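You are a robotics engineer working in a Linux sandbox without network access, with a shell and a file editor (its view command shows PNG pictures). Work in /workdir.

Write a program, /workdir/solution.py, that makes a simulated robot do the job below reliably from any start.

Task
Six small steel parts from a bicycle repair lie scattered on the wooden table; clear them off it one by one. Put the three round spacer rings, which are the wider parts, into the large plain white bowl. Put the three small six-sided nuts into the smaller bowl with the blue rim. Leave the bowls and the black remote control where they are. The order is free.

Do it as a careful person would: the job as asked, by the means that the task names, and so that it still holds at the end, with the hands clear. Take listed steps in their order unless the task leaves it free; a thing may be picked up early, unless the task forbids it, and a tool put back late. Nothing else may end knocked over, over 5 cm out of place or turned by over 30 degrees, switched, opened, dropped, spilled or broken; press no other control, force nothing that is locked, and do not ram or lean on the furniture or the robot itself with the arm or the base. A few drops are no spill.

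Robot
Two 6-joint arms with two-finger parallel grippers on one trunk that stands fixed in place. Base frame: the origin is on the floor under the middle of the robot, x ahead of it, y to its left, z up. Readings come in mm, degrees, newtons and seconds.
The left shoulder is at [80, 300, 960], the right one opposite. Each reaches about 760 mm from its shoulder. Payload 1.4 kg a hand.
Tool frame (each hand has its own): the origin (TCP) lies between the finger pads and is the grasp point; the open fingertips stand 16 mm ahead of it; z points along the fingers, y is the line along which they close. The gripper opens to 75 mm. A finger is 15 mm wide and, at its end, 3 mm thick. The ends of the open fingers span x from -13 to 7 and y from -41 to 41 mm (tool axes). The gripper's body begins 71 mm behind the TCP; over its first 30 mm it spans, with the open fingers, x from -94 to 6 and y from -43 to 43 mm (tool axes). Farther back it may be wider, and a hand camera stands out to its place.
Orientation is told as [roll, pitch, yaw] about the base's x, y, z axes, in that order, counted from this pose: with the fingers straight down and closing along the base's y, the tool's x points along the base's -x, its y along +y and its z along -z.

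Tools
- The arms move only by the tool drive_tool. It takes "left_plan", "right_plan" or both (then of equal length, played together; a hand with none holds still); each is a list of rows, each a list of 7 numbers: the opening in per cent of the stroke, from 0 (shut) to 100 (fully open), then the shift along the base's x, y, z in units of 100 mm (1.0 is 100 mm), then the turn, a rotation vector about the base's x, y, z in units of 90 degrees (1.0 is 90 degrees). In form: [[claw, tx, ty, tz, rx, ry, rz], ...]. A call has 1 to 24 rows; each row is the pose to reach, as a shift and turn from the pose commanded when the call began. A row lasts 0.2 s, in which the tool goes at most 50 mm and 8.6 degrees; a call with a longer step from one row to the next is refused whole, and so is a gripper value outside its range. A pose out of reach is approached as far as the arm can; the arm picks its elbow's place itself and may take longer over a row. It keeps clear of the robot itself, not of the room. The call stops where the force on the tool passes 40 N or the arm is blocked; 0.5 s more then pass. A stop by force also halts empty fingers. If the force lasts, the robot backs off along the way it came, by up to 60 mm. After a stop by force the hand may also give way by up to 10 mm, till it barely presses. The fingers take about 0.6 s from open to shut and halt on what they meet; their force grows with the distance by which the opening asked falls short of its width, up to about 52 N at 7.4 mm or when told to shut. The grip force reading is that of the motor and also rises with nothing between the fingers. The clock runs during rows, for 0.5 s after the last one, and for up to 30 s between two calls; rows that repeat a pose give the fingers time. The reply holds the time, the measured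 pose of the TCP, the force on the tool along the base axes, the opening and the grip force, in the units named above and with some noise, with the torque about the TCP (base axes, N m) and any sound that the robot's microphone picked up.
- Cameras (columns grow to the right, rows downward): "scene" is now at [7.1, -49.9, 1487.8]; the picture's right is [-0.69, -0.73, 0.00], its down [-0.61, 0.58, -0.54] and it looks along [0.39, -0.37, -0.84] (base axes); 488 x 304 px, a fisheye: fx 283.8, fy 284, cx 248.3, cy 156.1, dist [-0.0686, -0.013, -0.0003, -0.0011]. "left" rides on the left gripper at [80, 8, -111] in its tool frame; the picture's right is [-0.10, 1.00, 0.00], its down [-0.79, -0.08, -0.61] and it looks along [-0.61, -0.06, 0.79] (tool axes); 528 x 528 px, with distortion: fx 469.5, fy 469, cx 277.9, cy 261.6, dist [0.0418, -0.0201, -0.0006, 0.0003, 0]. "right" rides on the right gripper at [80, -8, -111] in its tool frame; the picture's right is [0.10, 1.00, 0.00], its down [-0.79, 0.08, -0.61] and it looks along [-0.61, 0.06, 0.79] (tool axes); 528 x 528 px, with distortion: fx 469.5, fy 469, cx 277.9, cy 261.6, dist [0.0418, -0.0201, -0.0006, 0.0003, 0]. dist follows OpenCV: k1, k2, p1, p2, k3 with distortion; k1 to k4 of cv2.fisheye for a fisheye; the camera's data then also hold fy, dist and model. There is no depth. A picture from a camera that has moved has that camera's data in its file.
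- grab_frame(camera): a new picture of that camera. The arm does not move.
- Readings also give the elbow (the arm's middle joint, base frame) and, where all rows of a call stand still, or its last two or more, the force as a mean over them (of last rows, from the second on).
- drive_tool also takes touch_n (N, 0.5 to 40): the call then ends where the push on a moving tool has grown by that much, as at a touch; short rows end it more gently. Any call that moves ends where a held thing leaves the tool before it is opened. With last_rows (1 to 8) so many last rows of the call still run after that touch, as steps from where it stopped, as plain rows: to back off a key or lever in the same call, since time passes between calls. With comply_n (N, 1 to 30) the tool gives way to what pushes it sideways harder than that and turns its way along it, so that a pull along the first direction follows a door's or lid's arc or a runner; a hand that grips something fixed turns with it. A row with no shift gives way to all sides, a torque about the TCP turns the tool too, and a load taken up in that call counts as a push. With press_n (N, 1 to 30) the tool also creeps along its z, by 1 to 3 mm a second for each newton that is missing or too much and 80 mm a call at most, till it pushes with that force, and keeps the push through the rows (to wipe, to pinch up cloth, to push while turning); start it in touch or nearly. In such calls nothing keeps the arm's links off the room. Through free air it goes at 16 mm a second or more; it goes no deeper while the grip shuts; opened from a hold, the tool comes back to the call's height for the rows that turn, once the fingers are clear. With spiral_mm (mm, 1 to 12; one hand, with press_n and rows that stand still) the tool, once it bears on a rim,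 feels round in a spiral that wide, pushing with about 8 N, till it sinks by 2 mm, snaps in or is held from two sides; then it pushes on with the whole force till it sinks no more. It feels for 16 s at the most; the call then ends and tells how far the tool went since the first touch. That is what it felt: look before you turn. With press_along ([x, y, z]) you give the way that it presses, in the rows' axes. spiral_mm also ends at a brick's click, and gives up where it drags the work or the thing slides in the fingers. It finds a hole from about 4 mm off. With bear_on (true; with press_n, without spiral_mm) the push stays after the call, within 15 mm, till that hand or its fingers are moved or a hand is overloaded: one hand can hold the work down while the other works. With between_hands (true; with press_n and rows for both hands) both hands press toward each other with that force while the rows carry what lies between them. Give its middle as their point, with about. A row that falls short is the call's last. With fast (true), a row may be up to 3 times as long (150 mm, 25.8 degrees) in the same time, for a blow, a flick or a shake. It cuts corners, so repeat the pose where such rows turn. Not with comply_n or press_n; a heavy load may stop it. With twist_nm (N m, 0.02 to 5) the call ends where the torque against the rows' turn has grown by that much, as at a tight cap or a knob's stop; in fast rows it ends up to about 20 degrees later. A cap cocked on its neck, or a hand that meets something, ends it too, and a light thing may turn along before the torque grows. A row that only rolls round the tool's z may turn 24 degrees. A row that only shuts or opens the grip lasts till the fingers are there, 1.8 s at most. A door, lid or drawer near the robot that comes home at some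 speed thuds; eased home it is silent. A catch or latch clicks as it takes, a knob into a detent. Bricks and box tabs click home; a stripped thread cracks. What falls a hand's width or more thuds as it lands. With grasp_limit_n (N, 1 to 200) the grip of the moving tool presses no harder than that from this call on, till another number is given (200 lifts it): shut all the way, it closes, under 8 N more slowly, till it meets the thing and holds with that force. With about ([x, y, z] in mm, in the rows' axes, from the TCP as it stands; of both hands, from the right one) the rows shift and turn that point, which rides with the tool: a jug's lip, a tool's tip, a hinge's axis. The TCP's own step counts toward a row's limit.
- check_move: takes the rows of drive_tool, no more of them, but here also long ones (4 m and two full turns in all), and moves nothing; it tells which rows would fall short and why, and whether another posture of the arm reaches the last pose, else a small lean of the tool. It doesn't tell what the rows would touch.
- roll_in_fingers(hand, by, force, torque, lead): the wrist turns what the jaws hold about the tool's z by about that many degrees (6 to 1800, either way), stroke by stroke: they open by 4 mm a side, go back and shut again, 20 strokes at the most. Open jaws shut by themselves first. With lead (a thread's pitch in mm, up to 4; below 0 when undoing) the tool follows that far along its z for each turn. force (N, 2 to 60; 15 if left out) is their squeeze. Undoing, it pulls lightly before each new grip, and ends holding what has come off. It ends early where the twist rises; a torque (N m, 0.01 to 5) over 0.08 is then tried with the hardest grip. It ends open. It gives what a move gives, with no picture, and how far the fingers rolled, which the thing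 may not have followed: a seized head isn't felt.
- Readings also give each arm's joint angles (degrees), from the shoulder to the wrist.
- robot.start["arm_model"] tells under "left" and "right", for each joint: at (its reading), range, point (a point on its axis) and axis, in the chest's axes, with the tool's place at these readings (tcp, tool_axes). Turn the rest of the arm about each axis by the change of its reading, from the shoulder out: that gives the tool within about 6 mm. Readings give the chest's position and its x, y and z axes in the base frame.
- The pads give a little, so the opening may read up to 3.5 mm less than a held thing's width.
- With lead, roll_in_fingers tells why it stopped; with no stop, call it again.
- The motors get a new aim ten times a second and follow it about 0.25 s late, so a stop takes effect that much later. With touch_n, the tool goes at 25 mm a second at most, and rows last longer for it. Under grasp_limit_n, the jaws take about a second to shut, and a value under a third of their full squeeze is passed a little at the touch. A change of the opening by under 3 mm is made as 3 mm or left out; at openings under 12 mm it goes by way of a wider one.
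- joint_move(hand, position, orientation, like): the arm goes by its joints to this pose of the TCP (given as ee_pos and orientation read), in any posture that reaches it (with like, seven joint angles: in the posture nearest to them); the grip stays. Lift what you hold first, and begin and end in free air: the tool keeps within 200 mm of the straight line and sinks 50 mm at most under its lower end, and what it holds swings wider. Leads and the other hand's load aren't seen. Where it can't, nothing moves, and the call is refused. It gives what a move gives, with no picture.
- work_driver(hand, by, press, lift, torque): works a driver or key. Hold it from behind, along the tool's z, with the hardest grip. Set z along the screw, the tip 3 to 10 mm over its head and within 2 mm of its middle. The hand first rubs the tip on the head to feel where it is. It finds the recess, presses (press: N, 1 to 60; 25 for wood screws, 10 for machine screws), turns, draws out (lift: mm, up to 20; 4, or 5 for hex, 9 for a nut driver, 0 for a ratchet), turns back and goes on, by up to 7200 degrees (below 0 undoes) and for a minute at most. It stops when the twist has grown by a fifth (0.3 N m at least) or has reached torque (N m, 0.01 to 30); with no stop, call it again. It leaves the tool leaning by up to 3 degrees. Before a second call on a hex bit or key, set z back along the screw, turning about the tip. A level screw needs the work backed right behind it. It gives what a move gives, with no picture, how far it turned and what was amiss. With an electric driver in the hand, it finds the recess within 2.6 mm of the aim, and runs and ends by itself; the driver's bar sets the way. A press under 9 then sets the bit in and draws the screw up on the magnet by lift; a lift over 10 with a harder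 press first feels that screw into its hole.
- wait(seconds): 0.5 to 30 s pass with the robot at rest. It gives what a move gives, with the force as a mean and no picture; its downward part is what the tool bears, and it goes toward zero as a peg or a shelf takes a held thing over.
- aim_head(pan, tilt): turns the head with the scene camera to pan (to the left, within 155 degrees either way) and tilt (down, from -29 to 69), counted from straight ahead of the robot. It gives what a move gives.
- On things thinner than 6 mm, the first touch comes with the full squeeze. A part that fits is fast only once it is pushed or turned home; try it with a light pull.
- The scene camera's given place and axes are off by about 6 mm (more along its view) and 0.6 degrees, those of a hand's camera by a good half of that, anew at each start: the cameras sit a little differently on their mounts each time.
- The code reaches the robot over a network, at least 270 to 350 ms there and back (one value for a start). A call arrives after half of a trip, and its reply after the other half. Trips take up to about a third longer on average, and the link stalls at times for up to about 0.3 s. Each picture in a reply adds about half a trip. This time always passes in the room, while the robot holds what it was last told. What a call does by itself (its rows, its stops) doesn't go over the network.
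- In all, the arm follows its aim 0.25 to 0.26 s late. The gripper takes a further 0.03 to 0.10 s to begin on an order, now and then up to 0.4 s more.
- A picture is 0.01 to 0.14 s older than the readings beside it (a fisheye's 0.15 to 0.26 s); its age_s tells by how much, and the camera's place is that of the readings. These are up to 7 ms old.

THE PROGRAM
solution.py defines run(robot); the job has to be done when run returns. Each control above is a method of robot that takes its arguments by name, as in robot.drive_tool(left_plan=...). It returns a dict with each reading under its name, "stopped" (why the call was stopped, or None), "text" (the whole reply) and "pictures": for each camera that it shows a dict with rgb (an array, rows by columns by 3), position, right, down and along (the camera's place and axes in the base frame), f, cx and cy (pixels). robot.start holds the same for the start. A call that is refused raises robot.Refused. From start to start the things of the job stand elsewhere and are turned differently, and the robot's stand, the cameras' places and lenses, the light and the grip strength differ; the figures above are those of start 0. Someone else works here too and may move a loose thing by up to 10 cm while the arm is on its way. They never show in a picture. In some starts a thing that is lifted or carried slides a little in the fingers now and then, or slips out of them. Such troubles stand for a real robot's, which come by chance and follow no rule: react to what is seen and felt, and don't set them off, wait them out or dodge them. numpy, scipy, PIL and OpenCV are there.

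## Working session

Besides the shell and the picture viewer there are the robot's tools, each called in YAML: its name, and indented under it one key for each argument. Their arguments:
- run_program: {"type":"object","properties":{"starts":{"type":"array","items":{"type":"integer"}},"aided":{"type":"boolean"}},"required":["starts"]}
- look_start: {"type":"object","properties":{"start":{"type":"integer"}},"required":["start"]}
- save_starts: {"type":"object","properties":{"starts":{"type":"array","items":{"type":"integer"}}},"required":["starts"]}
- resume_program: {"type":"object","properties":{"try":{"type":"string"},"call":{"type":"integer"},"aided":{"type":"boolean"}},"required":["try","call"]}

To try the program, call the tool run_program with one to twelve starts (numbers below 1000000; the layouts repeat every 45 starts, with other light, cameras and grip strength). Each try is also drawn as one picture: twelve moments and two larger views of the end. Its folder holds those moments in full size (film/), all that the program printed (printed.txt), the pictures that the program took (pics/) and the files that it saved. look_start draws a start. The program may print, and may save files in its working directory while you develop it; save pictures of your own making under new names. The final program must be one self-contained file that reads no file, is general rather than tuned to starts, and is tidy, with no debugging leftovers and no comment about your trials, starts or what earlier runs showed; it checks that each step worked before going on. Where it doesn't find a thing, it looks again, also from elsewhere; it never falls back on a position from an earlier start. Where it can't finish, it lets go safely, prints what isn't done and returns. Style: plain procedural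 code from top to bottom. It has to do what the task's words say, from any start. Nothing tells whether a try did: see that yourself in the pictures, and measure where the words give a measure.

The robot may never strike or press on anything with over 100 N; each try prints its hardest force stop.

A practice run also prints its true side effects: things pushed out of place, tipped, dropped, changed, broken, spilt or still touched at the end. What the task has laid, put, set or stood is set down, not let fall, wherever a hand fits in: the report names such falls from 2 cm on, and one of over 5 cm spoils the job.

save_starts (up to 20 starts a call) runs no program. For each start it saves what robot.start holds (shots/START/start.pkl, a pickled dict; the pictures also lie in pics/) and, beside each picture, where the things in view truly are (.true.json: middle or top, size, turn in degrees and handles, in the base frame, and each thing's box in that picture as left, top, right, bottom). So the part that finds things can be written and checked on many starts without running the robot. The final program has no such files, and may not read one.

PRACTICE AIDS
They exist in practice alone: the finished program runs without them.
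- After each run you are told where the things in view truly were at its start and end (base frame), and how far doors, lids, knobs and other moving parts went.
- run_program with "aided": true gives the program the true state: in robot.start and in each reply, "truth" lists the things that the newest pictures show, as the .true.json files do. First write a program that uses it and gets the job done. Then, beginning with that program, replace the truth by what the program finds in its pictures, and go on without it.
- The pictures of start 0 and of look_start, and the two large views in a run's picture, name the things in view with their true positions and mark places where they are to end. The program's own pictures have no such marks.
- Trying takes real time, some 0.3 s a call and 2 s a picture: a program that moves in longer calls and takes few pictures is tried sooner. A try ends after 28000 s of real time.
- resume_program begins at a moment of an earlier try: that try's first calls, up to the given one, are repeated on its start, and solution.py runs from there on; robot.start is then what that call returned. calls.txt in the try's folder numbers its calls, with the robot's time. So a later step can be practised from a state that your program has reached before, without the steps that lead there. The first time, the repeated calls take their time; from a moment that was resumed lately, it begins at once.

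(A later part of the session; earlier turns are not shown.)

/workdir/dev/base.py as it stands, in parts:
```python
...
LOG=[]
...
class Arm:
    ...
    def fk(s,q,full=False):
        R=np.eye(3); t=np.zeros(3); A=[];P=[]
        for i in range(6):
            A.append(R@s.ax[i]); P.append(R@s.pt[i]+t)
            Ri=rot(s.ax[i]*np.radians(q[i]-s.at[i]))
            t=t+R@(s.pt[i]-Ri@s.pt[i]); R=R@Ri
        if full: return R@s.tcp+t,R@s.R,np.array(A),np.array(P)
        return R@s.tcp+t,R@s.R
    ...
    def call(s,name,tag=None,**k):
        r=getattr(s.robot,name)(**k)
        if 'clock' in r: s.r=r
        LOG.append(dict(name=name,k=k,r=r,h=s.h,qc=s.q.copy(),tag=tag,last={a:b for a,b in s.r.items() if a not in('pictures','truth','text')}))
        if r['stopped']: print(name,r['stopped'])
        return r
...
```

```bash
cd /workdir/dev; cat > an1.py <<'E'
from base import *
import sys
np.set_printoptions(precision=2,suppress=True,linewidth=200)
for run in sys.argv[1:]:
  st,L=pickle.load(open(f'../runs/{run}/log.pkl','rb'))
  A={h:Arm(st,h) for h in ('left','right')}
  prev={}
  for e in L:
    if e['name'] not in('drive_tool','joint_move'): continue
    h=e['h']; a=A[h]; r=e['r']; a.r=r
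    qj=np.array(r[h+'_joint angles'])[J]; p,R=a.fk(qj)
    qr=a.qr()
    if h=='right' and (e['tag']=='small' or r['stopped'] or 1): print(e['tag'],len(e['k'].get(h+'_plan',[])),'qc',e['qc'].round(0),'dq',(e['qc']-prev.get(h,e['qc'])).round(1),'err',(qj-e['qc']),'fkerr',(p-r[h+'_ee_pos']).round(1),'z',r[h+'_ee_pos'][2],'F',r[h+'_ft_force'],'STOP' if r['stopped'] else '')
    prev[h]=e['qc']
E
python3 an1.py 005_start0 | cut -c1-230; python3 an1.py 005_start26 | sed -n 23,47p
```

```text
None 0 qc [-65.   5.  90.  85.  90.   0.] dq [0. 0. 0. 0. 0. 0.] err [ 0.2 -0.2 -0.3 -0.4  0.4  0.5] fkerr [ 0.2 -0.1 -0.1] z 1022.7 F [1.5, -1.0, 2.0] 
None 12 qc [ 0. 25. 70. 70. 90.  0.] dq [ 65.  20. -20. -15.   0.   0.] err [-59.9 -19.   19.2  14.6  -0.1   0.1] fkerr [-0.3 -0.   0.2] z 1019.3 F [-0.6, 1.1, -0.2] STOP
big 10 qc [ 12.  23.  79.  69.  83. -43.] dq [ 11.7  -2.    8.8  -1.   -7.1 -43. ] err [-56.23 -36.9   35.3    8.93   9.76   3.67] fkerr [ 0.1 -0.4 -0.1] z 992.1 F [1.8, -2.0, 2.5] 
big 5 qc [ 27.  10. 115.  40.  87. -27.] dq [ 14.9 -13.3  35.9 -28.8   4.1  15.9] err [-77.4  -49.1   27.61  32.15   2.12 -17.47] fkerr [ 0.1 -0.4 -0.1] z 925.3 F [2.4, 1.1, 1.2] 
big 8 qc [ -6.  32.  60.  79.  82. -54.] dq [-33.   22.6 -54.9  38.8  -4.9 -27.3] err [-48.09 -17.62  18.01   4.41  10.53  11.44] fkerr [ 0.1 -0.2  0.2] z 1023.9 F [-3.5, 7.3, -4.6] 
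big 10 qc [ 43.  15. 100.  57.  97.  20.] dq [ 49.7 -17.8  39.8 -21.8  14.6  73.9] err [-77.56 -50.23  30.04  28.7    0.07 -23.69] fkerr [ 0.   0.1 -0.4] z 978.9 F [0.4, -1.5, 1.9] 
big 6 qc [ 19.   6. 104.  64.  91.  30.] dq [-24.5  -9.    4.9   6.3  -5.2   9.9] err [-81.1   -9.07   0.38  22.48   5.51 -28.41] fkerr [ 0.   0.1 -0.5] z 1003.1 F [-0.7, 3.5, -2.4] 
big 5 qc [ 25.  13. 107.  46.  92.   8.] dq [  6.2   7.4   2.6 -17.6   0.2 -21.8] err [-72.08 -23.59  12.98  26.06   0.68 -18.44] fkerr [-0.2 -0.1 -0.2] z 956.1 F [2.5, -2.8, 2.0] 
big 9 qc [  3.  56.  40.  83.  90. -15.] dq [-21.7  43.2 -67.2  36.6  -1.7 -22.4] err [-42.65 -17.23  21.23   4.68  12.66  11.  ] fkerr [ 0.3 -0.1 -0.3] z 953.6 F [-9.1, 6.2, -3.2] 
big 4 qc [ 4. 34. 67. 81. 90.  2.] dq [  0.4 -22.4  27.5  -1.9   0.3  16.7] err [-44.18   4.68  -4.74   6.92  12.42  -5.  ] fkerr [-0.2 -0.1 -0.5] z 952.5 F [1.4, -0.6, -0.1] 
big 9 qc [  5.   8. 119.  32.  81. -38.] dq [  1.6 -26.1  52.1 -48.9  -8.9 -40.2] err [-53.63   6.17 -10.02  14.91  -0.59 -14.14] fkerr [ 0.2 -0.1  0.1] z 887.5 F [3.7, -2.9, 1.0] 
big 6 qc [ 26.  -9. 112.  65.  87.   4.] dq [ 21.  -16.8  -7.4  33.2   5.6  41.8] err [-80.29  -1.53   1.34  12.23   3.65 -42.16] fkerr [ 0.3  0.1 -0.1] z 984.1 F [2.0, -0.1, -0.2] 
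big 7 qc [  3.  24.  92.  44.  83. -24.] dq [-23.   33.5 -19.6 -21.1  -4.4 -27.7] err [-43.99   4.05  -8.72  16.28   2.21  -5.07] fkerr [ 0.2  0.1 -0. ] z 910.8 F [-6.8, 5.2, -1.9] 
big 3 qc [-11.   9. 115.  27.  71. -33.] dq [-14.2 -15.1  22.9 -17.  -12.1  -8.9] err [-43.53  22.21 -36.19  33.72  -0.63  -7.97] fkerr [-0.  -0.2 -0.4] z 912.7 F [-2.2, 8.7, -0.6] 
big 4 qc [ -8.  13. 102.  51.  84. -40.] dq [  2.7   3.3 -13.3  24.1  13.3  -7.5] err [-44.63  18.52 -25.31  13.68   4.61  -5.59] fkerr [ 0.2 -0.1 -0.2] z 925.1 F [0.4, 1.8, -1.4] 
big 5 qc [  4.  35.  65.  82.  91. -21.] dq [ 12.2  21.9 -36.6  31.3   7.   19.7] err [-42.73  -0.8    2.06  -0.66  14.36  -3.68] fkerr [-0.3  0.1 -0.3] z 963.3 F [-0.1, -0.3, -0.4] 
big 6 qc [25. 22. 89. 57. 96. 20.] dq [ 21.4 -13.   23.5 -24.8   4.8  41. ] err [-53.59 -17.63  20.87   6.26  -1.12 -14.01] fkerr [ 0.  -0.1 -0. ] z 937.8 F [3.7, -1.7, 0.9] 
big 3 qc [ 15.  12. 106.  49.  95.   3.] dq [-10.2  -9.5  16.9  -8.2  -0.9 -17.3] err [-56.99  -3.73   3.43   7.01   0.11 -16.98] fkerr [ 0.2 -0.3 -0. ] z 918.7 F [-4.2, 3.7, -1.3] 
big 5 qc [  9.  -7. 133.  37.  99.  23.] dq [ -6.4 -19.   26.9 -12.7   4.   20. ] err [-65.94  14.77 -18.86  11.67 -10.04 -30.63] fkerr [-0.4 -0.1 -0.2] z 899.6 F [13.0, 7.3, 5.1] 
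big 7 qc [ 25.  27.  80.  61. 101.  33.] dq [ 16.   33.7 -52.5  24.    2.5   9.8] err [-51.38 -20.42  26.18   1.94  -6.14 -10.77] fkerr [ 0.3 -0.  -0.2] z 939.6 F [-1.2, 0.2, -2.8] 
big 14 qc [-43. -40. 151.  54.  61. -75.] dq [ -67.6  -66.5   70.5   -6.4  -40.3 -107.9] err [-13.89  60.44 -68.87  22.14  22.67  23.11] fkerr [ 1.   0.3 -0.1] z 968.3 F [2.2, 1.9, 0.6] STOP
big 12 qc [23. 39. 60. 67. 99. 18.] dq [ 65.5  78.9 -90.5  12.3  37.9  93.3] err [-78.94 -17.99  20.22  11.14 -14.87 -69.09] fkerr [ 0.3  0.4 -0.3] z 972.0 F [3.4, -4.1, 3.0] STOP
None 8 qc [ 0. 60. 50. 40. 90.  0.] dq [-22.6  20.7 -10.2 -26.6  -8.9 -18.3] err [-55.5 -36.9  27.9  41.2  -7.2 -49.5] fkerr [ 0.1  0.2 -0.3] z 973.2 F [-2.0, 4.1, -0.5] STOP
small 1 qc [ 1. 61. 50. 39. 91.  1.] dq [ 1.1  1.2 -0.1 -0.8  0.6  0.8] err [-55.82 -38.51  32.1   38.41  -7.73 -49.56] fkerr [0.2 0.2 0. ] z 957.5 F [3.5, -5.3, 1.2] 
small 3 qc [ 2. 59. 49. 39. 92.  3.] dq [ 0.7 -2.3 -1.3 -0.   1.4  1.9] err [-56.31 -38.27  28.94  41.84 -11.77 -49.69] fkerr [-0.  -0.1  0.3] z 987.8 F [0.3, -0.8, -1.9] 
small 1 qc [ 2. 59. 49. 38. 92.  3.] dq [-0.2  0.1  0.2 -1.2 -0.3  0. ] err [-56.15 -38.37  28.38  43.09 -12.39 -49.73] fkerr [ 0.1 -0.4  0. ] z 989.6 F [-0.6, -0.1, -1.8] 
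small 4 qc [ 0. 58. 48. 36. 93.  8.] dq [-1.4 -0.6 -0.8 -1.6  0.9  4.9] err [-55.68 -34.76  21.34  48.18 -16.33 -51.  ] fkerr [-0.3 -0.4 -0. ] z 1005.4 F [-0.2, 2.1, -0.2] STOP
small 1 qc [-0. 59. 48. 35. 93.  9.] dq [-0.7  0.6  0.2 -1.7  0.5  1.2] err [-54.93 -34.89  20.36  50.27 -17.47 -50.96] fkerr [-0.   0.1 -0.1] z 1006.1 F [-3.2, 7.1, -3.8] 
small 3 qc [ 0. 58. 49. 35. 90. 11.] dq [ 0.7 -0.5  1.1  0.7 -3.2  2. ] err [-55.49 -34.38  19.86  50.8  -15.5  -53.2 ] fkerr [-0.   0.4 -0.2] z 1004.7 F [-0.4, 2.0, 0.7] 
small 1 qc [-1. 58. 48. 32. 89. 11.] dq [-0.7 -0.2 -1.4 -3.  -1.5  0.3] err [-54.59 -33.58  19.86  56.05 -15.12 -53.38] fkerr [-0.1  0.   0.3] z 1007.7 F [-0.7, 0.2, -0.2] STOP
small 3 qc [ 0. 58. 47. 30. 91. 10.] dq [ 0.6 -0.3 -1.2 -2.4  2.  -1.5] err [-54.54 -34.33  20.5   56.98 -18.6  -51.35] fkerr [0.1 0.1 0.1] z 1016.3 F [-0.6, -0.7, -1.6] 
small 1 qc [-0. 58. 47. 32. 90.  9.] dq [-0.3  0.4  0.   1.8 -1.1 -0.3] err [-54.29 -34.69  20.48  55.41 -16.61 -51.8 ] fkerr [-0.2  0.2 -0.3] z 1016.3 F [0.1, -0.6, 1.2] 
small 3 qc [-1. 59. 47. 33. 89. 10.] dq [-1.2  1.2  0.1  1.7 -0.3  1. ] err [-53.65 -34.58  20.29  53.81 -14.66 -52.47] fkerr [0.  0.  0.1] z 1008.4 F [-0.8, 3.8, -0.4] 
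small 1 qc [-3. 59. 46. 32. 90. 13.] dq [-1.1 -0.9 -0.2 -1.   0.3  3.1] err [-52.54 -33.08  19.5   57.24 -15.21 -55.09] fkerr [-0.2  0.2 -0.1] z 1010.4 F [-6.3, 14.0, -5.1] 
small 3 qc [-2. 59. 45. 31. 91. 14.] dq [ 0.9  0.7 -1.3 -1.2  0.9  0.5] err [-53.37 -33.92  21.23  55.29 -17.3  -54.24] fkerr [-0.  -0.1  0.1] z 1008.2 F [1.3, -1.2, 1.1] 
small 1 qc [-4. 60. 46. 30. 93. 15.] dq [-2.   0.2  0.5 -1.   2.3  1.5] err [-51.38 -30.76  15.01  56.62 -19.34 -53.27] fkerr [-0.   0.2 -0.3] z 1010.8 F [-3.4, 16.0, -7.2] 
small 3 qc [-2. 60. 46. 30. 93. 17.] dq [ 1.4  0.8  0.6 -0.1 -0.1  1.4] err [-52.77 -33.22  20.68  53.7  -19.16 -54.12] fkerr [-0.  -0.3  0.1] z 994.9 F [4.7, -3.3, 3.7] 
small 1 qc [-3. 61. 46. 29. 91. 14.] dq [-0.9  0.4 -0.6 -1.  -1.7 -2.2] err [-51.88 -33.24  20.73  54.96 -18.05 -53.4 ] fkerr [-0.2  0.1 -0.3] z 995.4 F [-2.9, 11.9, -5.6] 
small 3 qc [-3. 62. 46. 32. 91. 15.] dq [ 0.2  1.3  0.2  2.7 -0.1  0.9] err [-52.06 -34.56  23.21  50.46 -15.3  -54.32] fkerr [-0.2 -0.1 -0.3] z 983.2 F [2.2, 1.4, 4.2] 
small 1 qc [-3. 61. 47. 33. 91. 16.] dq [-0.  -0.8  0.9  0.7 -0.1  0.4] err [-52.01 -33.83  22.38  49.83 -14.87 -54.7 ] fkerr [ 0.4  0.  -0.1] z 983.2 F [3.8, 2.6, 3.6] 
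small 3 qc [-3. 60. 46. 29. 91. 17.] dq [ 0.1 -1.1 -1.2 -3.4  0.1  1.1] err [-51.84 -30.89  18.28  57.38 -19.27 -55.06] fkerr [-0.2  0.3 -0.3] z 996.7 F [-0.3, 9.4, -5.4] 
small 1 qc [-3. 58. 46. 27. 93. 16.] dq [-0.3 -2.3  0.7 -2.6  2.1 -0.9] err [-51.64 -27.97  12.23  60.76 -23.75 -53.38] fkerr [ 0.1  0.4 -0.1] z 1015.0 F [1.7, 10.4, -6.3] 
small 3 qc [-3. 58. 46. 27. 92. 16.] dq [-0.3 -0.2 -0.4  0.6 -1.4  0.2] err [-51.33 -27.81  12.66  60.17 -22.33 -53.63] fkerr [ 0.1  0.4 -0.1] z 1015.0 F [3.3, 6.4, -5.5] 
small 1 qc [-4. 57. 44. 28. 92. 18.] dq [-0.6 -1.  -1.8  0.5  0.3  2. ] err [-50.74 -26.84  13.98  60.   -22.62 -55.67] fkerr [0.  0.  0.1] z 1016.8 F [1.2, 10.1, -6.5] 
small 3 qc [-3. 58. 45. 28. 92. 20.] dq [1.1 1.  0.5 0.4 0.2 2. ] err [-52.   -30.37  18.57  56.71 -22.53 -56.23] fkerr [ 0.4 -0.1 -0.2] z 1011.5 F [6.2, -3.2, 3.5] 
small 1 qc [-3. 58. 45. 30. 92. 21.] dq [-0.5  0.1  0.3  1.6 -0.5  1.2] err [-51.62 -30.36  18.15  55.98 -21.43 -56.94] fkerr [0.2 0.1 0. ] z 1011.1 F [2.0, 6.8, -1.2] 
small 3 qc [-3. 57. 45. 30. 91. 22.] dq [ 0.6 -0.7 -0.   0.2 -0.6  1. ] err [-52.2  -29.69  18.15  57.16 -21.23 -57.9 ] fkerr [-0.2 -0.3 -0.3] z 1012.2 F [2.9, 4.0, -1.0] 
None 8 qc [ 0. 25. 70. 70. 90.  0.] dq [  2.9 -32.1  25.1  40.1  -1.  -22.4] err [-55.1   2.1  -6.4  17.7 -19.3 -36.2] fkerr [ 0.2 -0.5 -0.1] z 1011.6 F [5.5, 1.2, 0.8] 
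None 12 qc [-65.   5.  90.  85.  90.   0.] dq [-65. -20.  20.  15.   0.   0.] err [  9.8  22.1 -26.4   2.7 -18.9 -36.2] fkerr [ 0.2 -0.1 -0.3] z 1011.5 F [3.6, 8.5, -3.5] 
None 13 qc [ 0. 60. 50. 40. 90.  0.] dq [-47.   61.6 -82.8  28.2  -2.1 -19.8] err [ 0.1 -0.5  0.1 -0.4  0.2  0.2] fkerr [-0.3  0.7 -0. ] z 839.3 F [-16.6, -0.2, -1.3] 
small 1 qc [ 2. 61. 49. 41. 90.  2.] dq [ 1.7  1.  -1.   1.2 -0.2  2. ] err [-0.22  0.02 -0.89  0.43  0.17 -0.14] fkerr [ 0.  -0.3 -0.6] z 833.9 F [-12.5, -1.0, -1.1] 
small 3 qc [ 2. 63. 52. 39. 90.  4.] dq [ 0.8  1.9  2.5 -1.9  0.3  1.6] err [-0.2  -0.37 -0.91  0.31 -0.11 -0.22] fkerr [0.2 0.  0.2] z 807.0 F [-8.8, -0.4, 1.3] 
small 1 qc [ 2. 63. 53. 37. 87.  3.] dq [-0.7 -0.3  1.2 -2.6 -3.  -0.3] err [ 0.22  0.1  -1.57  1.18  0.42 -0.02] fkerr [-0.2 -0.3 -0.8] z 805.6 F [-4.6, -0.3, 0.8] 
small 3 qc [ 4. 61. 52. 36. 87.  2.] dq [ 1.7 -1.2 -0.4 -1.1  0.  -1. ] err [-0.22  1.18 -1.28  1.33  0.1   0.45] fkerr [-0.6  0.1 -0.7] z 808.3 F [-0.7, -0.7, -0.8] 
small 1 qc [ 5. 62. 53. 35. 88.  2.] dq [ 1.8  0.1  0.2 -0.2  0.6 -0.3] err [-0.2   1.06 -1.52  1.01 -0.24  0.4 ] fkerr [-0.2 -0.2 -0.5] z 808.8 F [10.7, -1.2, -1.0] 
small 3 qc [ 4. 62. 53. 35. 88.  1.] dq [-0.9  0.1  0.3 -0.7  0.8 -0.9] err [ 0.12  0.89 -0.82  0.51 -0.59  0.28] fkerr [-0.2 -0.3  0.3] z 804.8 F [8.4, 1.1, -1.3] 
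small 1 qc [ 5. 62. 52. 38. 88.  4.] dq [ 1.   0.2 -0.6  3.4 -0.   2.5] err [-0.36  0.84 -0.23 -0.13 -0.38 -0.35] fkerr [0.  0.3 0.1] z 800.3 F [-4.7, -0.6, -0.3] 
small 3 qc [ 7. 61. 52. 38. 90.  4.] dq [ 1.2 -0.8 -0.3 -0.7  1.2  0.4] err [-0.03  1.26  0.22  0.23 -0.33 -0.14] fkerr [-0.4  0.2 -0.5] z 804.5 F [1.5, -0.5, -1.6] 
small 1 qc [ 8. 62. 52. 37. 90.  2.] dq [ 1.4  1.1  0.3 -0.9 -0.1 -2.4] err [ 0.02  0.27  0.25 -0.1  -0.2   0.25] fkerr [-0.1  0.3 -0.5] z 803.4 F [-11.2, -1.9, -0.3] 
small 3 qc [ 6. 63. 53. 39. 89.  1.] dq [-1.9  1.5  0.7  2.4 -0.9 -0.5] err [ 0.25 -0.98 -0.3  -0.56  0.04  0.34] fkerr [0.4 0.6 0.7] z 797.3 F [1.8, 0.2, 1.3] 
small 1 qc [ 8. 64. 55. 38. 90.  1.] dq [ 2.   0.1  1.8 -0.8  0.9 -0. ] err [-0.21 -0.77  0.1   0.1  -0.36  0.26] fkerr [ 0.1 -0.3  0.4] z 783.0 F [5.0, 1.0, 1.5] 
small 3 qc [ 8. 62. 55. 36. 88. -0.] dq [-0.4 -1.9  0.6 -2.4 -1.5 -1.4] err [0.09 0.81 0.33 0.08 0.33 0.42] fkerr [-0.2  0.2 -0.1] z 784.6 F [6.4, 1.0, -2.3] 
small 1 qc [ 6. 61. 54. 34. 86. -1.] dq [-1.  -0.8 -0.8 -1.6 -2.3 -1. ] err [0.31 1.01 0.77 0.61 0.42 0.28] fkerr [-0.3  0.1 -0.2] z 794.3 F [-2.9, 0.3, -2.2] 
small 4 qc [ 8. 63. 56. 37. 86. -0.] dq [1.3 1.8 2.  2.9 0.  0.7] err [-0.21 -0.59 -0.02 -0.62  0.11 -0.19] fkerr [-0.4  0.  -0.2] z 783.9 F [-0.7, 0.2, 1.5] 
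small 1 qc [ 7. 64. 55. 37. 87.  1.] dq [-1.1  0.9 -1.6 -0.2  1.2  1.8] err [ 0.32 -0.85  0.95 -0.55 -0.44 -0.28] fkerr [0.5 0.2 0.3] z 781.0 F [-11.4, 0.1, 0.0] 
small 3 qc [ 8. 63. 52. 40. 90.  2.] dq [ 1.3 -0.6 -3.1  2.9  3.5  0.8] err [-0.22 -0.33  0.1  -0.21 -0.16 -0.34] fkerr [-0.1 -0.4 -0.3] z 799.7 F [3.5, -0.3, 0.8] 
small 1 qc [ 8. 64. 51. 42. 92. -0.] dq [ 0.3  1.  -0.5  1.6  1.5 -2.2] err [-0.17 -0.96  0.27 -0.21 -0.26  0.01] fkerr [-0.1 -0.1 -0. ] z 795.6 F [-1.8, -0.6, 1.5] 
small 3 qc [ 8. 63. 51. 41. 91. -2.] dq [-0.6 -1.4  0.2 -0.4 -1.2 -1.9] err [ 0.15  0.47 -0.02  0.02  0.25  0.31] fkerr [-0.   0.2 -0.3] z 796.6 F [3.3, 0.7, 0.9] 
small 1 qc [ 7. 63. 51. 40. 89. -1.] dq [-1.   0.1 -0.2 -0.7 -1.4  0.6] err [ 0.23  0.32  0.22  0.22  0.49 -0.17] fkerr [-0.   0.2 -0.3] z 797.1 F [-9.5, -0.4, -1.4] 
small 3 qc [ 7. 63. 50. 42. 90. -1.] dq [ 0.5 -0.  -1.1  1.7  0.2  0.5] err [-0.09  0.25  0.19  0.03  0.28 -0.21] fkerr [ 0.2 -0.4  0.1] z 802.0 F [0.8, -1.3, -0.5] 
small 1 qc [ 7. 63. 50. 43. 89. -1.] dq [-0.3 -0.   0.2  0.8 -0.1  0. ] err [ 0.06  0.29  0.21 -0.22  0.07 -0.23] fkerr [ 0.2 -0.5 -0.2] z 800.6 F [3.9, 1.0, 0.2] 
small 3 qc [ 7. 60. 51. 44. 88. -2.] dq [ 0.1 -3.1  1.2  1.3 -1.4 -1.1] err [ 0.07  0.54  0.45 -0.42  0.33  0.46] fkerr [ 0.1 -0.2  0.2] z 818.0 F [8.1, 2.4, -0.6] 
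small 2 qc [ 7. 57. 50. 42. 88. -2.] dq [ 0.  -2.4 -1.2 -2.4  0.4 -0.4] err [ 0.15  0.83  0.04  0.45 -0.03  0.43] fkerr [-0.1  0.4  0.2] z 848.7 F [-5.2, -0.5, -2.9] 
small 3 qc [ 6. 59. 50. 43. 87. -3.] dq [-1.2  2.2 -0.   0.8 -1.  -0.8] err [ 0.26 -1.04  0.04 -0.32  0.24  0.19] fkerr [0.5 0.3 0.4] z 845.6 F [-2.7, 0.7, 1.8] 
```

```bash
cd /workdir/runs; ls 005_start0/pics | head -12; python3 - <<'E'
import cv2,numpy as np,glob
a=[cv2.resize(cv2.imread(sorted(glob.glob(f'005_start{s}/pics/*scene.png'))[1]),None,fx=1.6,fy=1.6,interpolation=cv2.INTER_CUBIC) for s in (0,14,17,26)]
cv2.imwrite('/workdir/view/a.png',np.vstack([np.hstack(a[:2]),np.hstack(a[2:])]))
E
cd ../dev; python3 an1.py 005_start14 | grep -B2 -A1 STOP | cut -c1-200
```

```text
000_left.json
000_left.png
000_right.json
000_right.png
000_scene.json
000_scene.png
005_scene.json
005_scene.png
009_left.json
009_left.png
011_left.json
011_left.png
None 0 qc [-65.   5.  90.  85.  90.   0.] dq [0. 0. 0. 0. 0. 0.] err [-0.1 -0.3  0.  -0.7  0.   0. ] fkerr [ 0.1 -0.5  0.2] z 1021.5 F [0.2, 1.0, 0.1] 
None 12 qc [ 0. 25. 70. 70. 90.  0.] dq [ 65.  20. -20. -15.   0.   0.] err [-58.9 -19.3  19.1  15.2  -0.1   0. ] fkerr [-0.1 -0.4  0.1] z 1021.5 F [-0.8, 0.5, -1.2] STOP
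big 6 qc [ 24.   9. 102.  56. 102.  44.] dq [ 23.8 -15.7  32.5 -14.1  12.4  44.3] err [-96.54 -41.28  27.15  24.18 -13.76 -36.17] fkerr [-0.3  0.  -0.1] z 969.3 F [1.8, -1.9, 3.0] 
```

View /workdir/view/a.png

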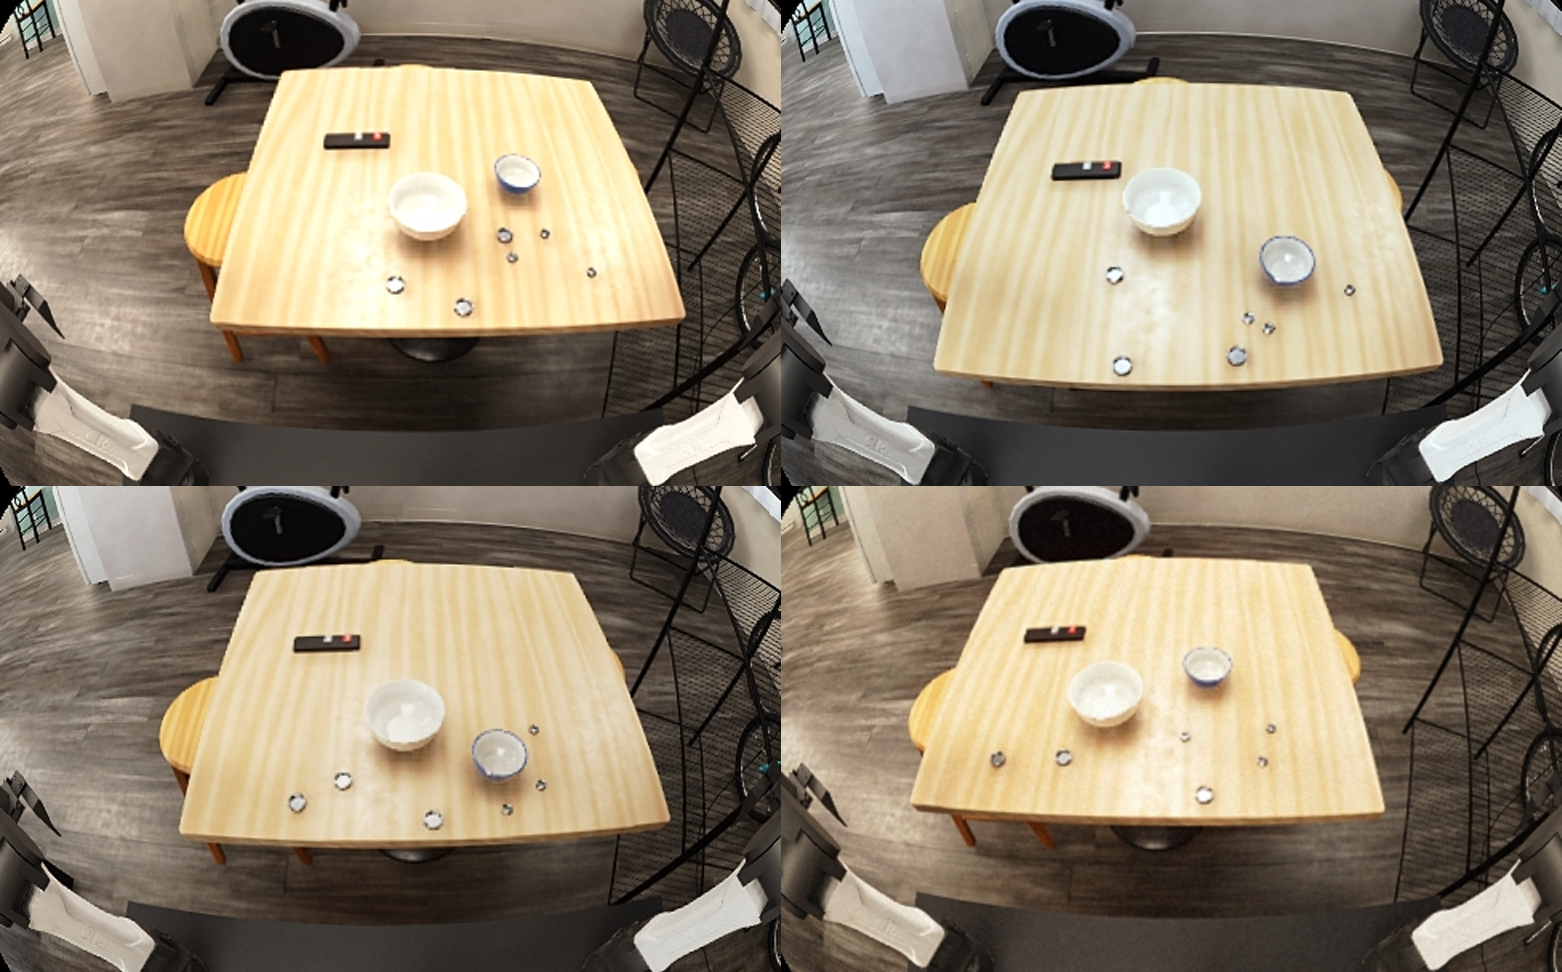

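```bash
cd /workdir; cat dev/base.py > solution.py; cat >> solution.py <<'E'
def run(robot):
    a=Arm(robot.start,'left',robot)
    for pan,tilt in ((0,50),(-45,45),(-45,10),(-90,45),(-90,10),(-135,35),(70,35)):
        a.call('aim_head',pan=pan,tilt=tilt)
        a.call('grab_frame',camera='scene')
    pickle.dump((robot.start,LOG),open('log.pkl','wb'))
E
```

```text
(no output)
```

run_program:
  starts: [44,38,8,18]
  aided: true

```text
start 44: the program ran to its end; ended at 19 s after 14 calls; force stops 0; side effects: none; picture: runs/006_start44/film.png
truly, at the start (base frame, mm): stem spacer middle [516.0, 498.0, 765.0], turned 95.0 degrees; cereal bowl middle [661.0, 330.0, 796.0], turned 102.0 degrees; stem spacer middle [352.0, 382.0, 765.0], turned 67.0 degrees; stem spacer middle [373.0, 158.0, 765.0], turned 25.0 degrees; prep bowl middle [624.0, 95.0, 786.0], turned 14.0 degrees; axle nut middle [452.0, -160.0, 764.0], turned 62.0 degrees
truly, at the end (base frame, mm): stem spacer middle [516.0, 498.0, 765.0], turned 95.0 degrees; cereal bowl middle [661.0, 330.0, 796.0], turned 102.0 degrees; stem spacer middle [352.0, 382.0, 765.0], turned 67.0 degrees; stem spacer middle [373.0, 158.0, 765.0], turned 25.0 degrees; axle nut middle [368.0, -51.0, 764.0], turned 120.0 degrees; prep bowl middle [624.0, 95.0, 786.0], turned 14.0 degrees; axle nut middle [356.0, 13.0, 764.0], turned -122.0 degrees; axle nut middle [452.0, -160.0, 764.0], turned 62.0 degrees

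start 38: the program ran to its end; ended at 17 s after 14 calls; force stops 0; side effects: none; picture: runs/006_start38/film.png
truly, at the start (base frame, mm): stem spacer middle [556.0, 93.0, 765.0], turned -16.0 degrees; cereal bowl middle [601.0, -124.0, 796.0], turned -122.0 degrees; stem spacer middle [430.0, -44.0, 765.0], turned -154.0 degrees; stem spacer middle [538.0, -265.0, 765.0], turned 73.0 degrees; axle nut middle [552.0, -532.0, 764.0], turned 97.0 degrees; prep bowl middle [706.0, -373.0, 786.0], turned -125.0 degrees; axle nut middle [484.0, -371.0, 764.0], turned -117.0 degrees; axle nut middle [420.0, -400.0, 764.0], turned 51.0 degrees
truly, at the end (base frame, mm): stem spacer middle [556.0, 93.0, 765.0], turned -16.0 degrees; cereal bowl middle [601.0, -124.0, 796.0], turned -122.0 degrees; stem spacer middle [430.0, -44.0, 765.0], turned -154.0 degrees; stem spacer middle [538.0, -265.0, 765.0], turned 73.0 degrees; axle nut middle [552.0, -532.0, 764.0], turned 97.0 degrees; prep bowl middle [706.0, -373.0, 786.0], turned -125.0 degrees; axle nut middle [484.0, -371.0, 764.0], turned -117.0 degrees; axle nut middle [420.0, -400.0, 764.0], turned 51.0 degrees

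start 8: the program ran to its end; ended at 19 s after 14 calls; force stops 0; side effects: none; picture: runs/006_start8/film.png
truly, at the start (base frame, mm): stem spacer middle [350.0, 254.0, 765.0], turned 55.0 degrees; cereal bowl middle [442.0, -66.0, 796.0], turned 97.0 degrees; stem spacer middle [260.0, 33.0, 765.0], turned -139.0 degrees; stem spacer middle [248.0, -108.0, 765.0], turned 73.0 degrees; axle nut middle [499.0, -232.0, 764.0], turned 177.0 degrees; prep bowl middle [386.0, -249.0, 786.0], turned 76.0 degrees; axle nut middle [329.0, -138.0, 764.0], turned -33.0 degrees; axle nut middle [240.0, -361.0, 764.0], turned 140.0 degrees
truly, at the end (base frame, mm): stem spacer middle [350.0, 254.0, 765.0], turned 55.0 degrees; cereal bowl middle [442.0, -66.0, 796.0], turned 97.0 degrees; stem spacer middle [260.0, 33.0, 765.0], turned -139.0 degrees; stem spacer middle [248.0, -108.0, 765.0], turned 73.0 degrees; axle nut middle [499.0, -232.0, 764.0], turned 177.0 degrees; prep bowl middle [386.0, -249.0, 786.0], turned 76.0 degrees; axle nut middle [329.0, -138.0, 764.0], turned -33.0 degrees

start 18: the program ran to its end; ended at 17 s after 14 calls; force stops 0; side effects: none; picture: runs/006_start18/film.png
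truly, at the start (base frame, mm): stem spacer middle [600.0, 357.0, 765.0], turned 136.0 degrees; cereal bowl middle [710.0, 217.0, 796.0], turned 93.0 degrees; stem spacer middle [498.0, 221.0, 765.0], turned -111.0 degrees; stem spacer middle [486.0, 127.0, 765.0], turned 125.0 degrees; axle nut middle [643.0, -53.0, 764.0], turned -12.0 degrees; prep bowl middle [768.0, 11.0, 786.0], turned 119.0 degrees; axle nut middle [498.0, 63.0, 764.0], turned -179.0 degrees; axle nut middle [543.0, -130.0, 764.0], turned 35.0 degrees
truly, at the end (base frame, mm): stem spacer middle [600.0, 357.0, 765.0], turned 136.0 degrees; cereal bowl middle [710.0, 217.0, 796.0], turned 93.0 degrees; stem spacer middle [498.0, 221.0, 765.0], turned -111.0 degrees; stem spacer middle [486.0, 127.0, 765.0], turned 125.0 degrees; axle nut middle [643.0, -53.0, 764.0], turned -12.0 degrees; prep bowl middle [768.0, 11.0, 786.0], turned 119.0 degrees; axle nut middle [498.0, 63.0, 764.0], turned -179.0 degrees; axle nut middle [543.0, -130.0, 764.0], turned 35.0 degrees
```

```bash
cd /workdir/runs; python3 - <<'E'
import cv2,numpy as np,glob
rows=[]
for s in (44,38,8,18):
    f=sorted(glob.glob(f'006_start{s}/pics/*scene.png'))[1:]
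    rows.append(np.hstack([(255*(cv2.imread(f[i])/255)**.7).astype(np.uint8) for i in (1,2,3,4)]))
cv2.imwrite('/workdir/view/a.png',np.vstack(rows))
E
```

```text
(no output)
```

View /workdir/view/a.png

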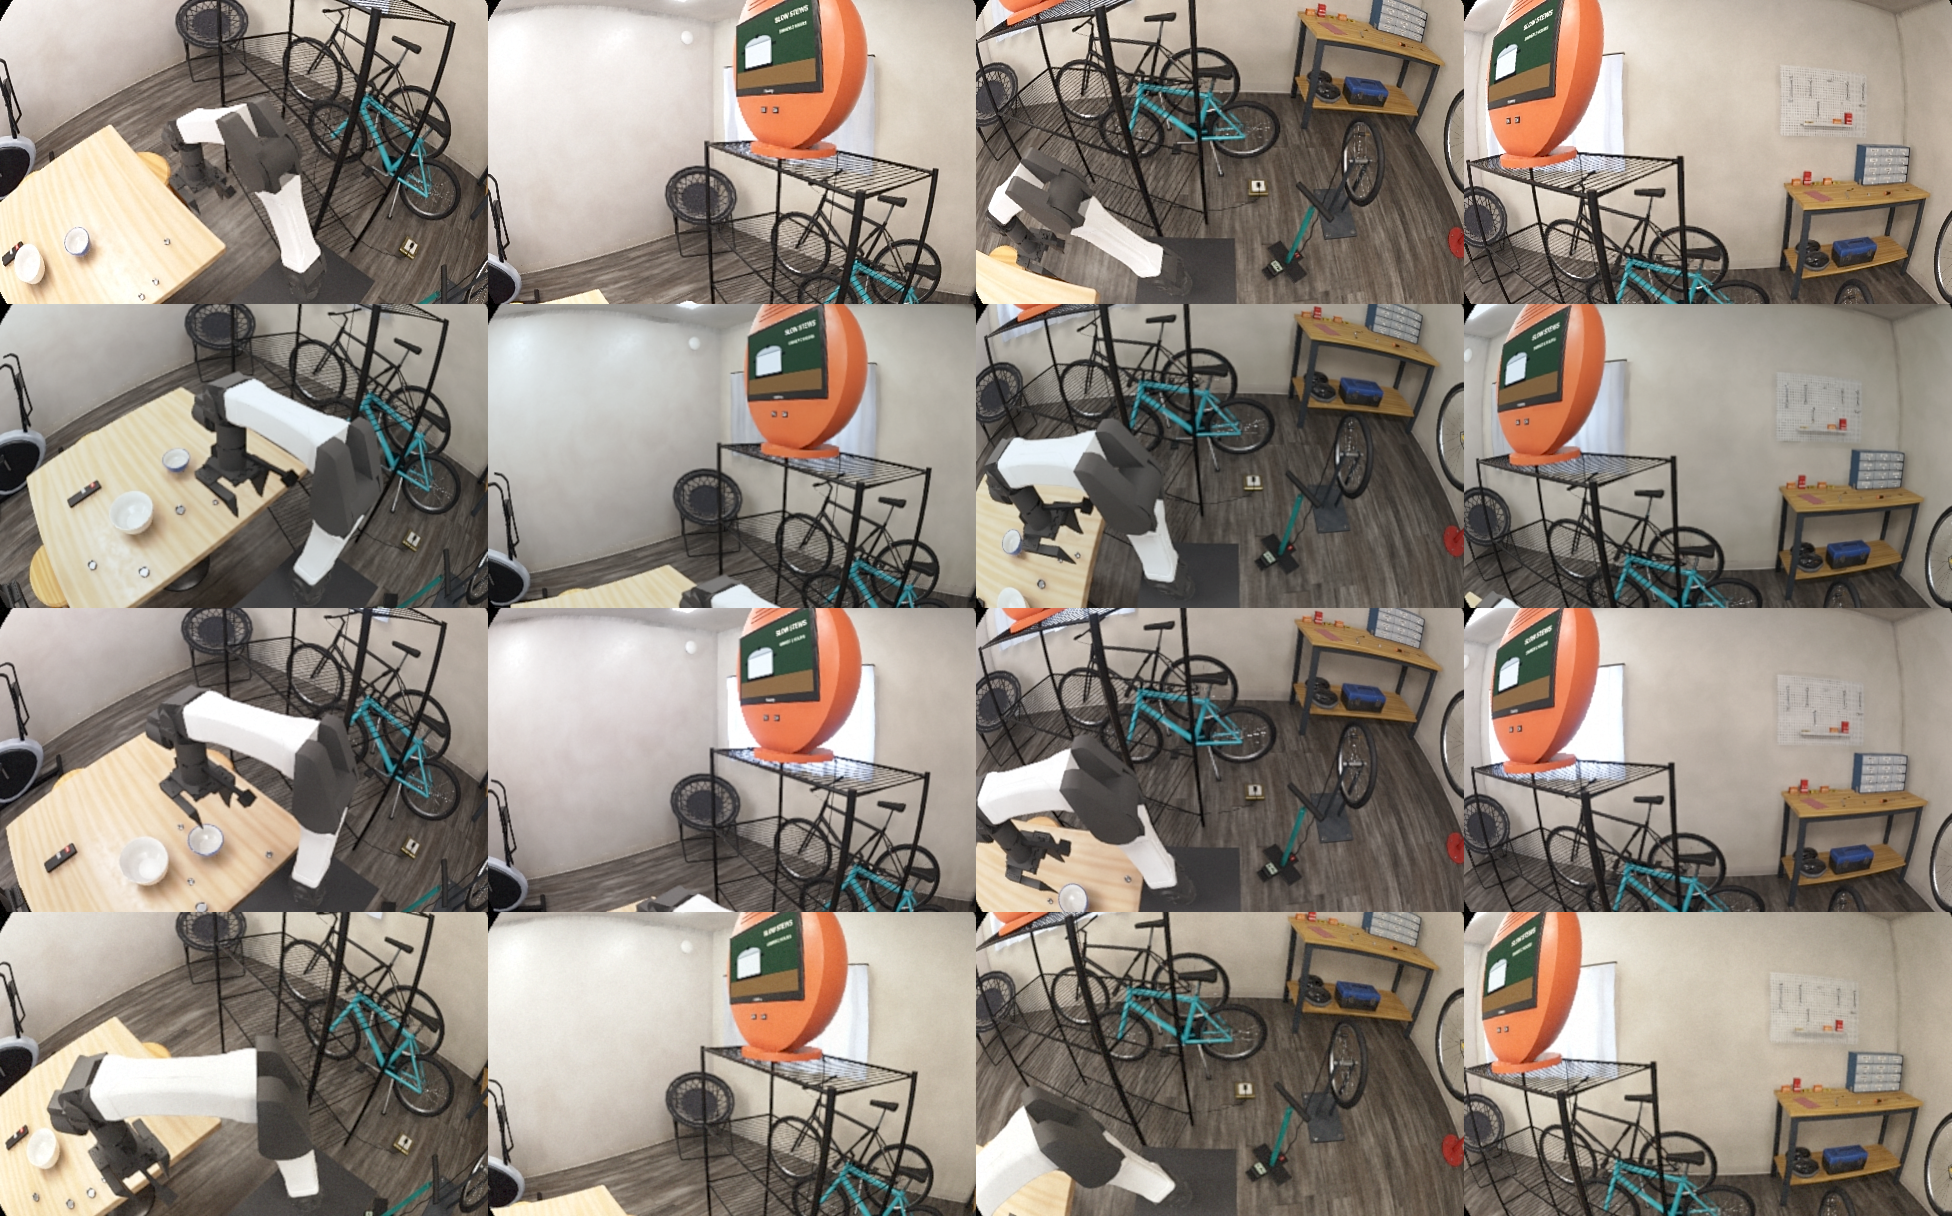

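```bash
cd /workdir/dev; cat > cam.py <<'E'
import numpy as np,cv2
def KD(c): return np.array([[c['f'],0,c['cx']],[0,c['fy'],c['cy']],[0,0,1.]]),np.array(c['dist'],float)
def axes(c):
    M=np.array([c['right'],c['down'],c['along']],float).T
    u,s,v=np.linalg.svd(M); return u@v
def norm_rays(c,uv):
    K,D=KD(c); uv=np.array(uv,float).reshape(-1,1,2)
    n=(cv2.fisheye.undistortPoints(uv,K,D) if c['model']=='fisheye' else cv2.undistortPoints(uv,K,D)).reshape(-1,2)
    return np.c_[n,np.ones(len(n))]
def rays(c,uv): return norm_rays(c,uv)@axes(c).T
def onplane(c,uv,z):
    d=rays(c,uv); p=np.array(c['position']); return p+d*((z-p[2])/d[:,2])[:,None]
def proj_cam(c,X):
    K,D=KD(c); X=np.array(X,float).reshape(-1,1,3)
    f=cv2.fisheye.projectPoints if c['model']=='fisheye' else cv2.projectPoints
    return f(X,np.zeros(3),np.zeros(3),K,D)[0].reshape(-1,2)
def proj(c,P): return proj_cam(c,(np.array(P,float).reshape(-1,3)-c['position'])@axes(c))
E
python3 - <<'E'
from cam import *
import pickle
np.set_printoptions(precision=0,suppress=True)
for s,k,pts in ((44,3,[(184,236),(231,224)]),(18,3,[(172,212),(217,206)]),(44,1,[(315,238),(352,249)])):
    st,L=pickle.load(open(f'../runs/006_start{s}/log.pkl','rb'))
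    P=[e['r']['pictures']['scene'] for e in L if e['name']=='grab_frame']
    print(s,onplane(P[k],pts,0))
# top corners
for s,pts in ((44,[(219,143),(373,194),(447,170)]),(38,[(231,141),(368,184),(441,164)]),(8,[(224,141),(363,184),(439,165)]),(18,[(215,135),(344,180),(428,160)])):
    st,L=pickle.load(open(f'../runs/006_start{s}/log.pkl','rb'))
    P=[e['r']['pictures']['scene'] for e in L if e['name']=='grab_frame']
    d=rays(P[2],pts); print(s,P[2]['position'],np.degrees(np.arctan2(d[:,1],d[:,0])),np.degrees(np.arctan2(d[:,2],np.hypot(d[:,0],d[:,1]))))
    print(onplane(P[2],pts,1330))
E
```

```text
44 [[ 348. -897.    0.]
 [  62. -995.    0.]]
18 [[  453. -1076.     0.]
 [  159. -1135.     0.]]
44 [[  295.  -914.     0.]
 [   65. -1006.     0.]]
44 [  24.  -70. 1563.] [-39. -72. -88.] [ -7. -16. -10.]
[[ 1442. -1216.  1330.]
 [  273.  -818.  1330.]
 [   81. -1381.  1330.]]
38 [  24.  -70. 1563.] [-41. -70. -86.] [ -7. -15.  -9.]
[[ 1442. -1323.  1330.]
 [  323.  -907.  1330.]
 [  124. -1509.  1330.]]
8 [  24.  -70. 1563.] [-40. -69. -86.] [ -7. -15.  -9.]
[[ 1478. -1294.  1330.]
 [  336.  -897.  1330.]
 [  130. -1472.  1330.]]
18 [  24.  -70. 1563.] [-38. -65. -83.] [ -6. -14.  -9.]
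[[ 1892. -1545.  1330.]
 [  414.  -912.  1330.]
 [  211. -1599.  1330.]]
```

```bash
cd /workdir/dev; python3 - <<'E'
from cam import *
from base import *
np.set_printoptions(precision=0,suppress=True,linewidth=200)
for s in (0,14):
  st,L=pickle.load(open(f'../runs/005_start{s}/log.pkl','rb'))
  a=Arm(st,'right')
  for e in L:
    if e['h']=='right' and e['r']['stopped'] or e['name']=='joint_move':
        q=np.array(e['r']['right_joint angles'])[J]; p,R,A,P=a.fk(q,True)
        print(s,e['r']['clock'],q,'J3',P[2],'J4',P[3],'J5',P[4],'tcp',p,e['r']['right_ft_force'],e['r']['stopped'],[l for l in e['r']['text'].split('\n') if 'sound' in l or 'heard' in l])
import cv2,glob
f=sorted(glob.glob('../runs/006_start44/pics/*scene.png'))[1:]
ims=[cv2.resize((255*(cv2.imread(f[i])/255)**.6).astype(np.uint8),None,fx=2,fy=2,interpolation=cv2.INTER_CUBIC) for i in (1,3,2,4)]
cv2.imwrite('/workdir/view/a.png',np.vstack([np.hstack(ims[:2]),np.hstack(ims[2:])]))
E
```

```text
0 1.6 [10.  5. 90. 85. 90. 10.] J3 [ 102. -293. 1223.] J4 [ 348. -252. 1263.] J5 [ 387. -245. 1190.] tcp [ 304. -251. 1023.] [-0.1, -0.2, -0.7] None []
0 3.5 [-65.   5.  90.  85.  90.   0.] J3 [  78. -338. 1223.] J4 [ 184. -563. 1264.] J5 [ 201. -600. 1190.] tcp [ 166. -527. 1023.] [1.5, -1.0, 2.0] None []
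0 52.0 [-60.   6.  89.  85.  90.   0.] J3 [  84. -341. 1222.] J4 [ 209. -557. 1260.] J5 [ 229. -592. 1186.] tcp [ 188. -520. 1020.] [-0.6, 1.1, -0.2] stopped in row 3 (right hand): the arm was blocked; the commanded pose is now the measured one []
0 100.4 [-57.  21.  82.  76.  84. -52.] J3 [ 123. -395. 1207.] J4 [ 261. -606. 1212.] J5 [ 283. -640. 1139.] tcp [ 235. -595.  968.] [2.2, 1.9, 0.6] stopped in row 10 (right hand): the arm was blocked (forearm on something outside); the commanded pose is now the measured one []
0 102.1 [-56.  21.  80.  78.  84. -51.] J3 [ 124. -396. 1206.] J4 [ 264. -606. 1215.] J5 [ 286. -640. 1141.] tcp [ 236. -594.  972.] [3.4, -4.1, 3.0] stopped in row 2 (right hand): the arm was blocked; the commanded pose is now the measured one []
0 103.8 [-56.  23.  78.  81.  83. -50.] J3 [ 130. -402. 1203.] J4 [ 273. -610. 1215.] J5 [ 293. -640. 1139.] tcp [ 241. -585.  973.] [-2.0, 4.1, -0.5] stopped in row 3 (right hand): the arm was blocked; the commanded pose is now the measured one []
0 108.8 [-55.  24.  69.  84.  76. -43.] J3 [ 131. -404. 1202.] J4 [ 272. -607. 1249.] J5 [ 296. -643. 1177.] tcp [ 268. -585. 1005.] [-0.2, 2.1, -0.2] stopped in row 4 (right hand): the arm was blocked; the commanded pose is now the measured one []
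0 112.5 [-55.  25.  68.  88.  74. -42.] J3 [ 135. -407. 1200.] J4 [ 276. -610. 1249.] J5 [ 298. -641. 1175.] tcp [ 271. -569. 1008.] [-0.7, 0.2, -0.2] stopped in row 1 (right hand): the arm was blocked; the commanded pose is now the measured one []
14 1.4 [24.  4. 90. 85. 90. 24.] J3 [  96. -284. 1223.] J4 [ 324. -182. 1263.] J5 [ 360. -166. 1189.] tcp [ 279. -181. 1023.] [0.5, -0.6, 0.6] None []
14 3.5 [-65.   5.  90.  84.  90.   0.] J3 [  78. -338. 1223.] J4 [ 182. -564. 1263.] J5 [ 200. -601. 1189.] tcp [ 166. -528. 1022.] [0.2, 1.0, 0.1] None []
14 49.2 [-59.   6.  89.  85.  90.   0.] J3 [  84. -340. 1223.] J4 [ 213. -553. 1262.] J5 [ 233. -587. 1188.] tcp [ 190. -515. 1022.] [-0.8, 0.5, -1.2] stopped in row 3 (right hand): the arm was blocked; the commanded pose is now the measured one []
```

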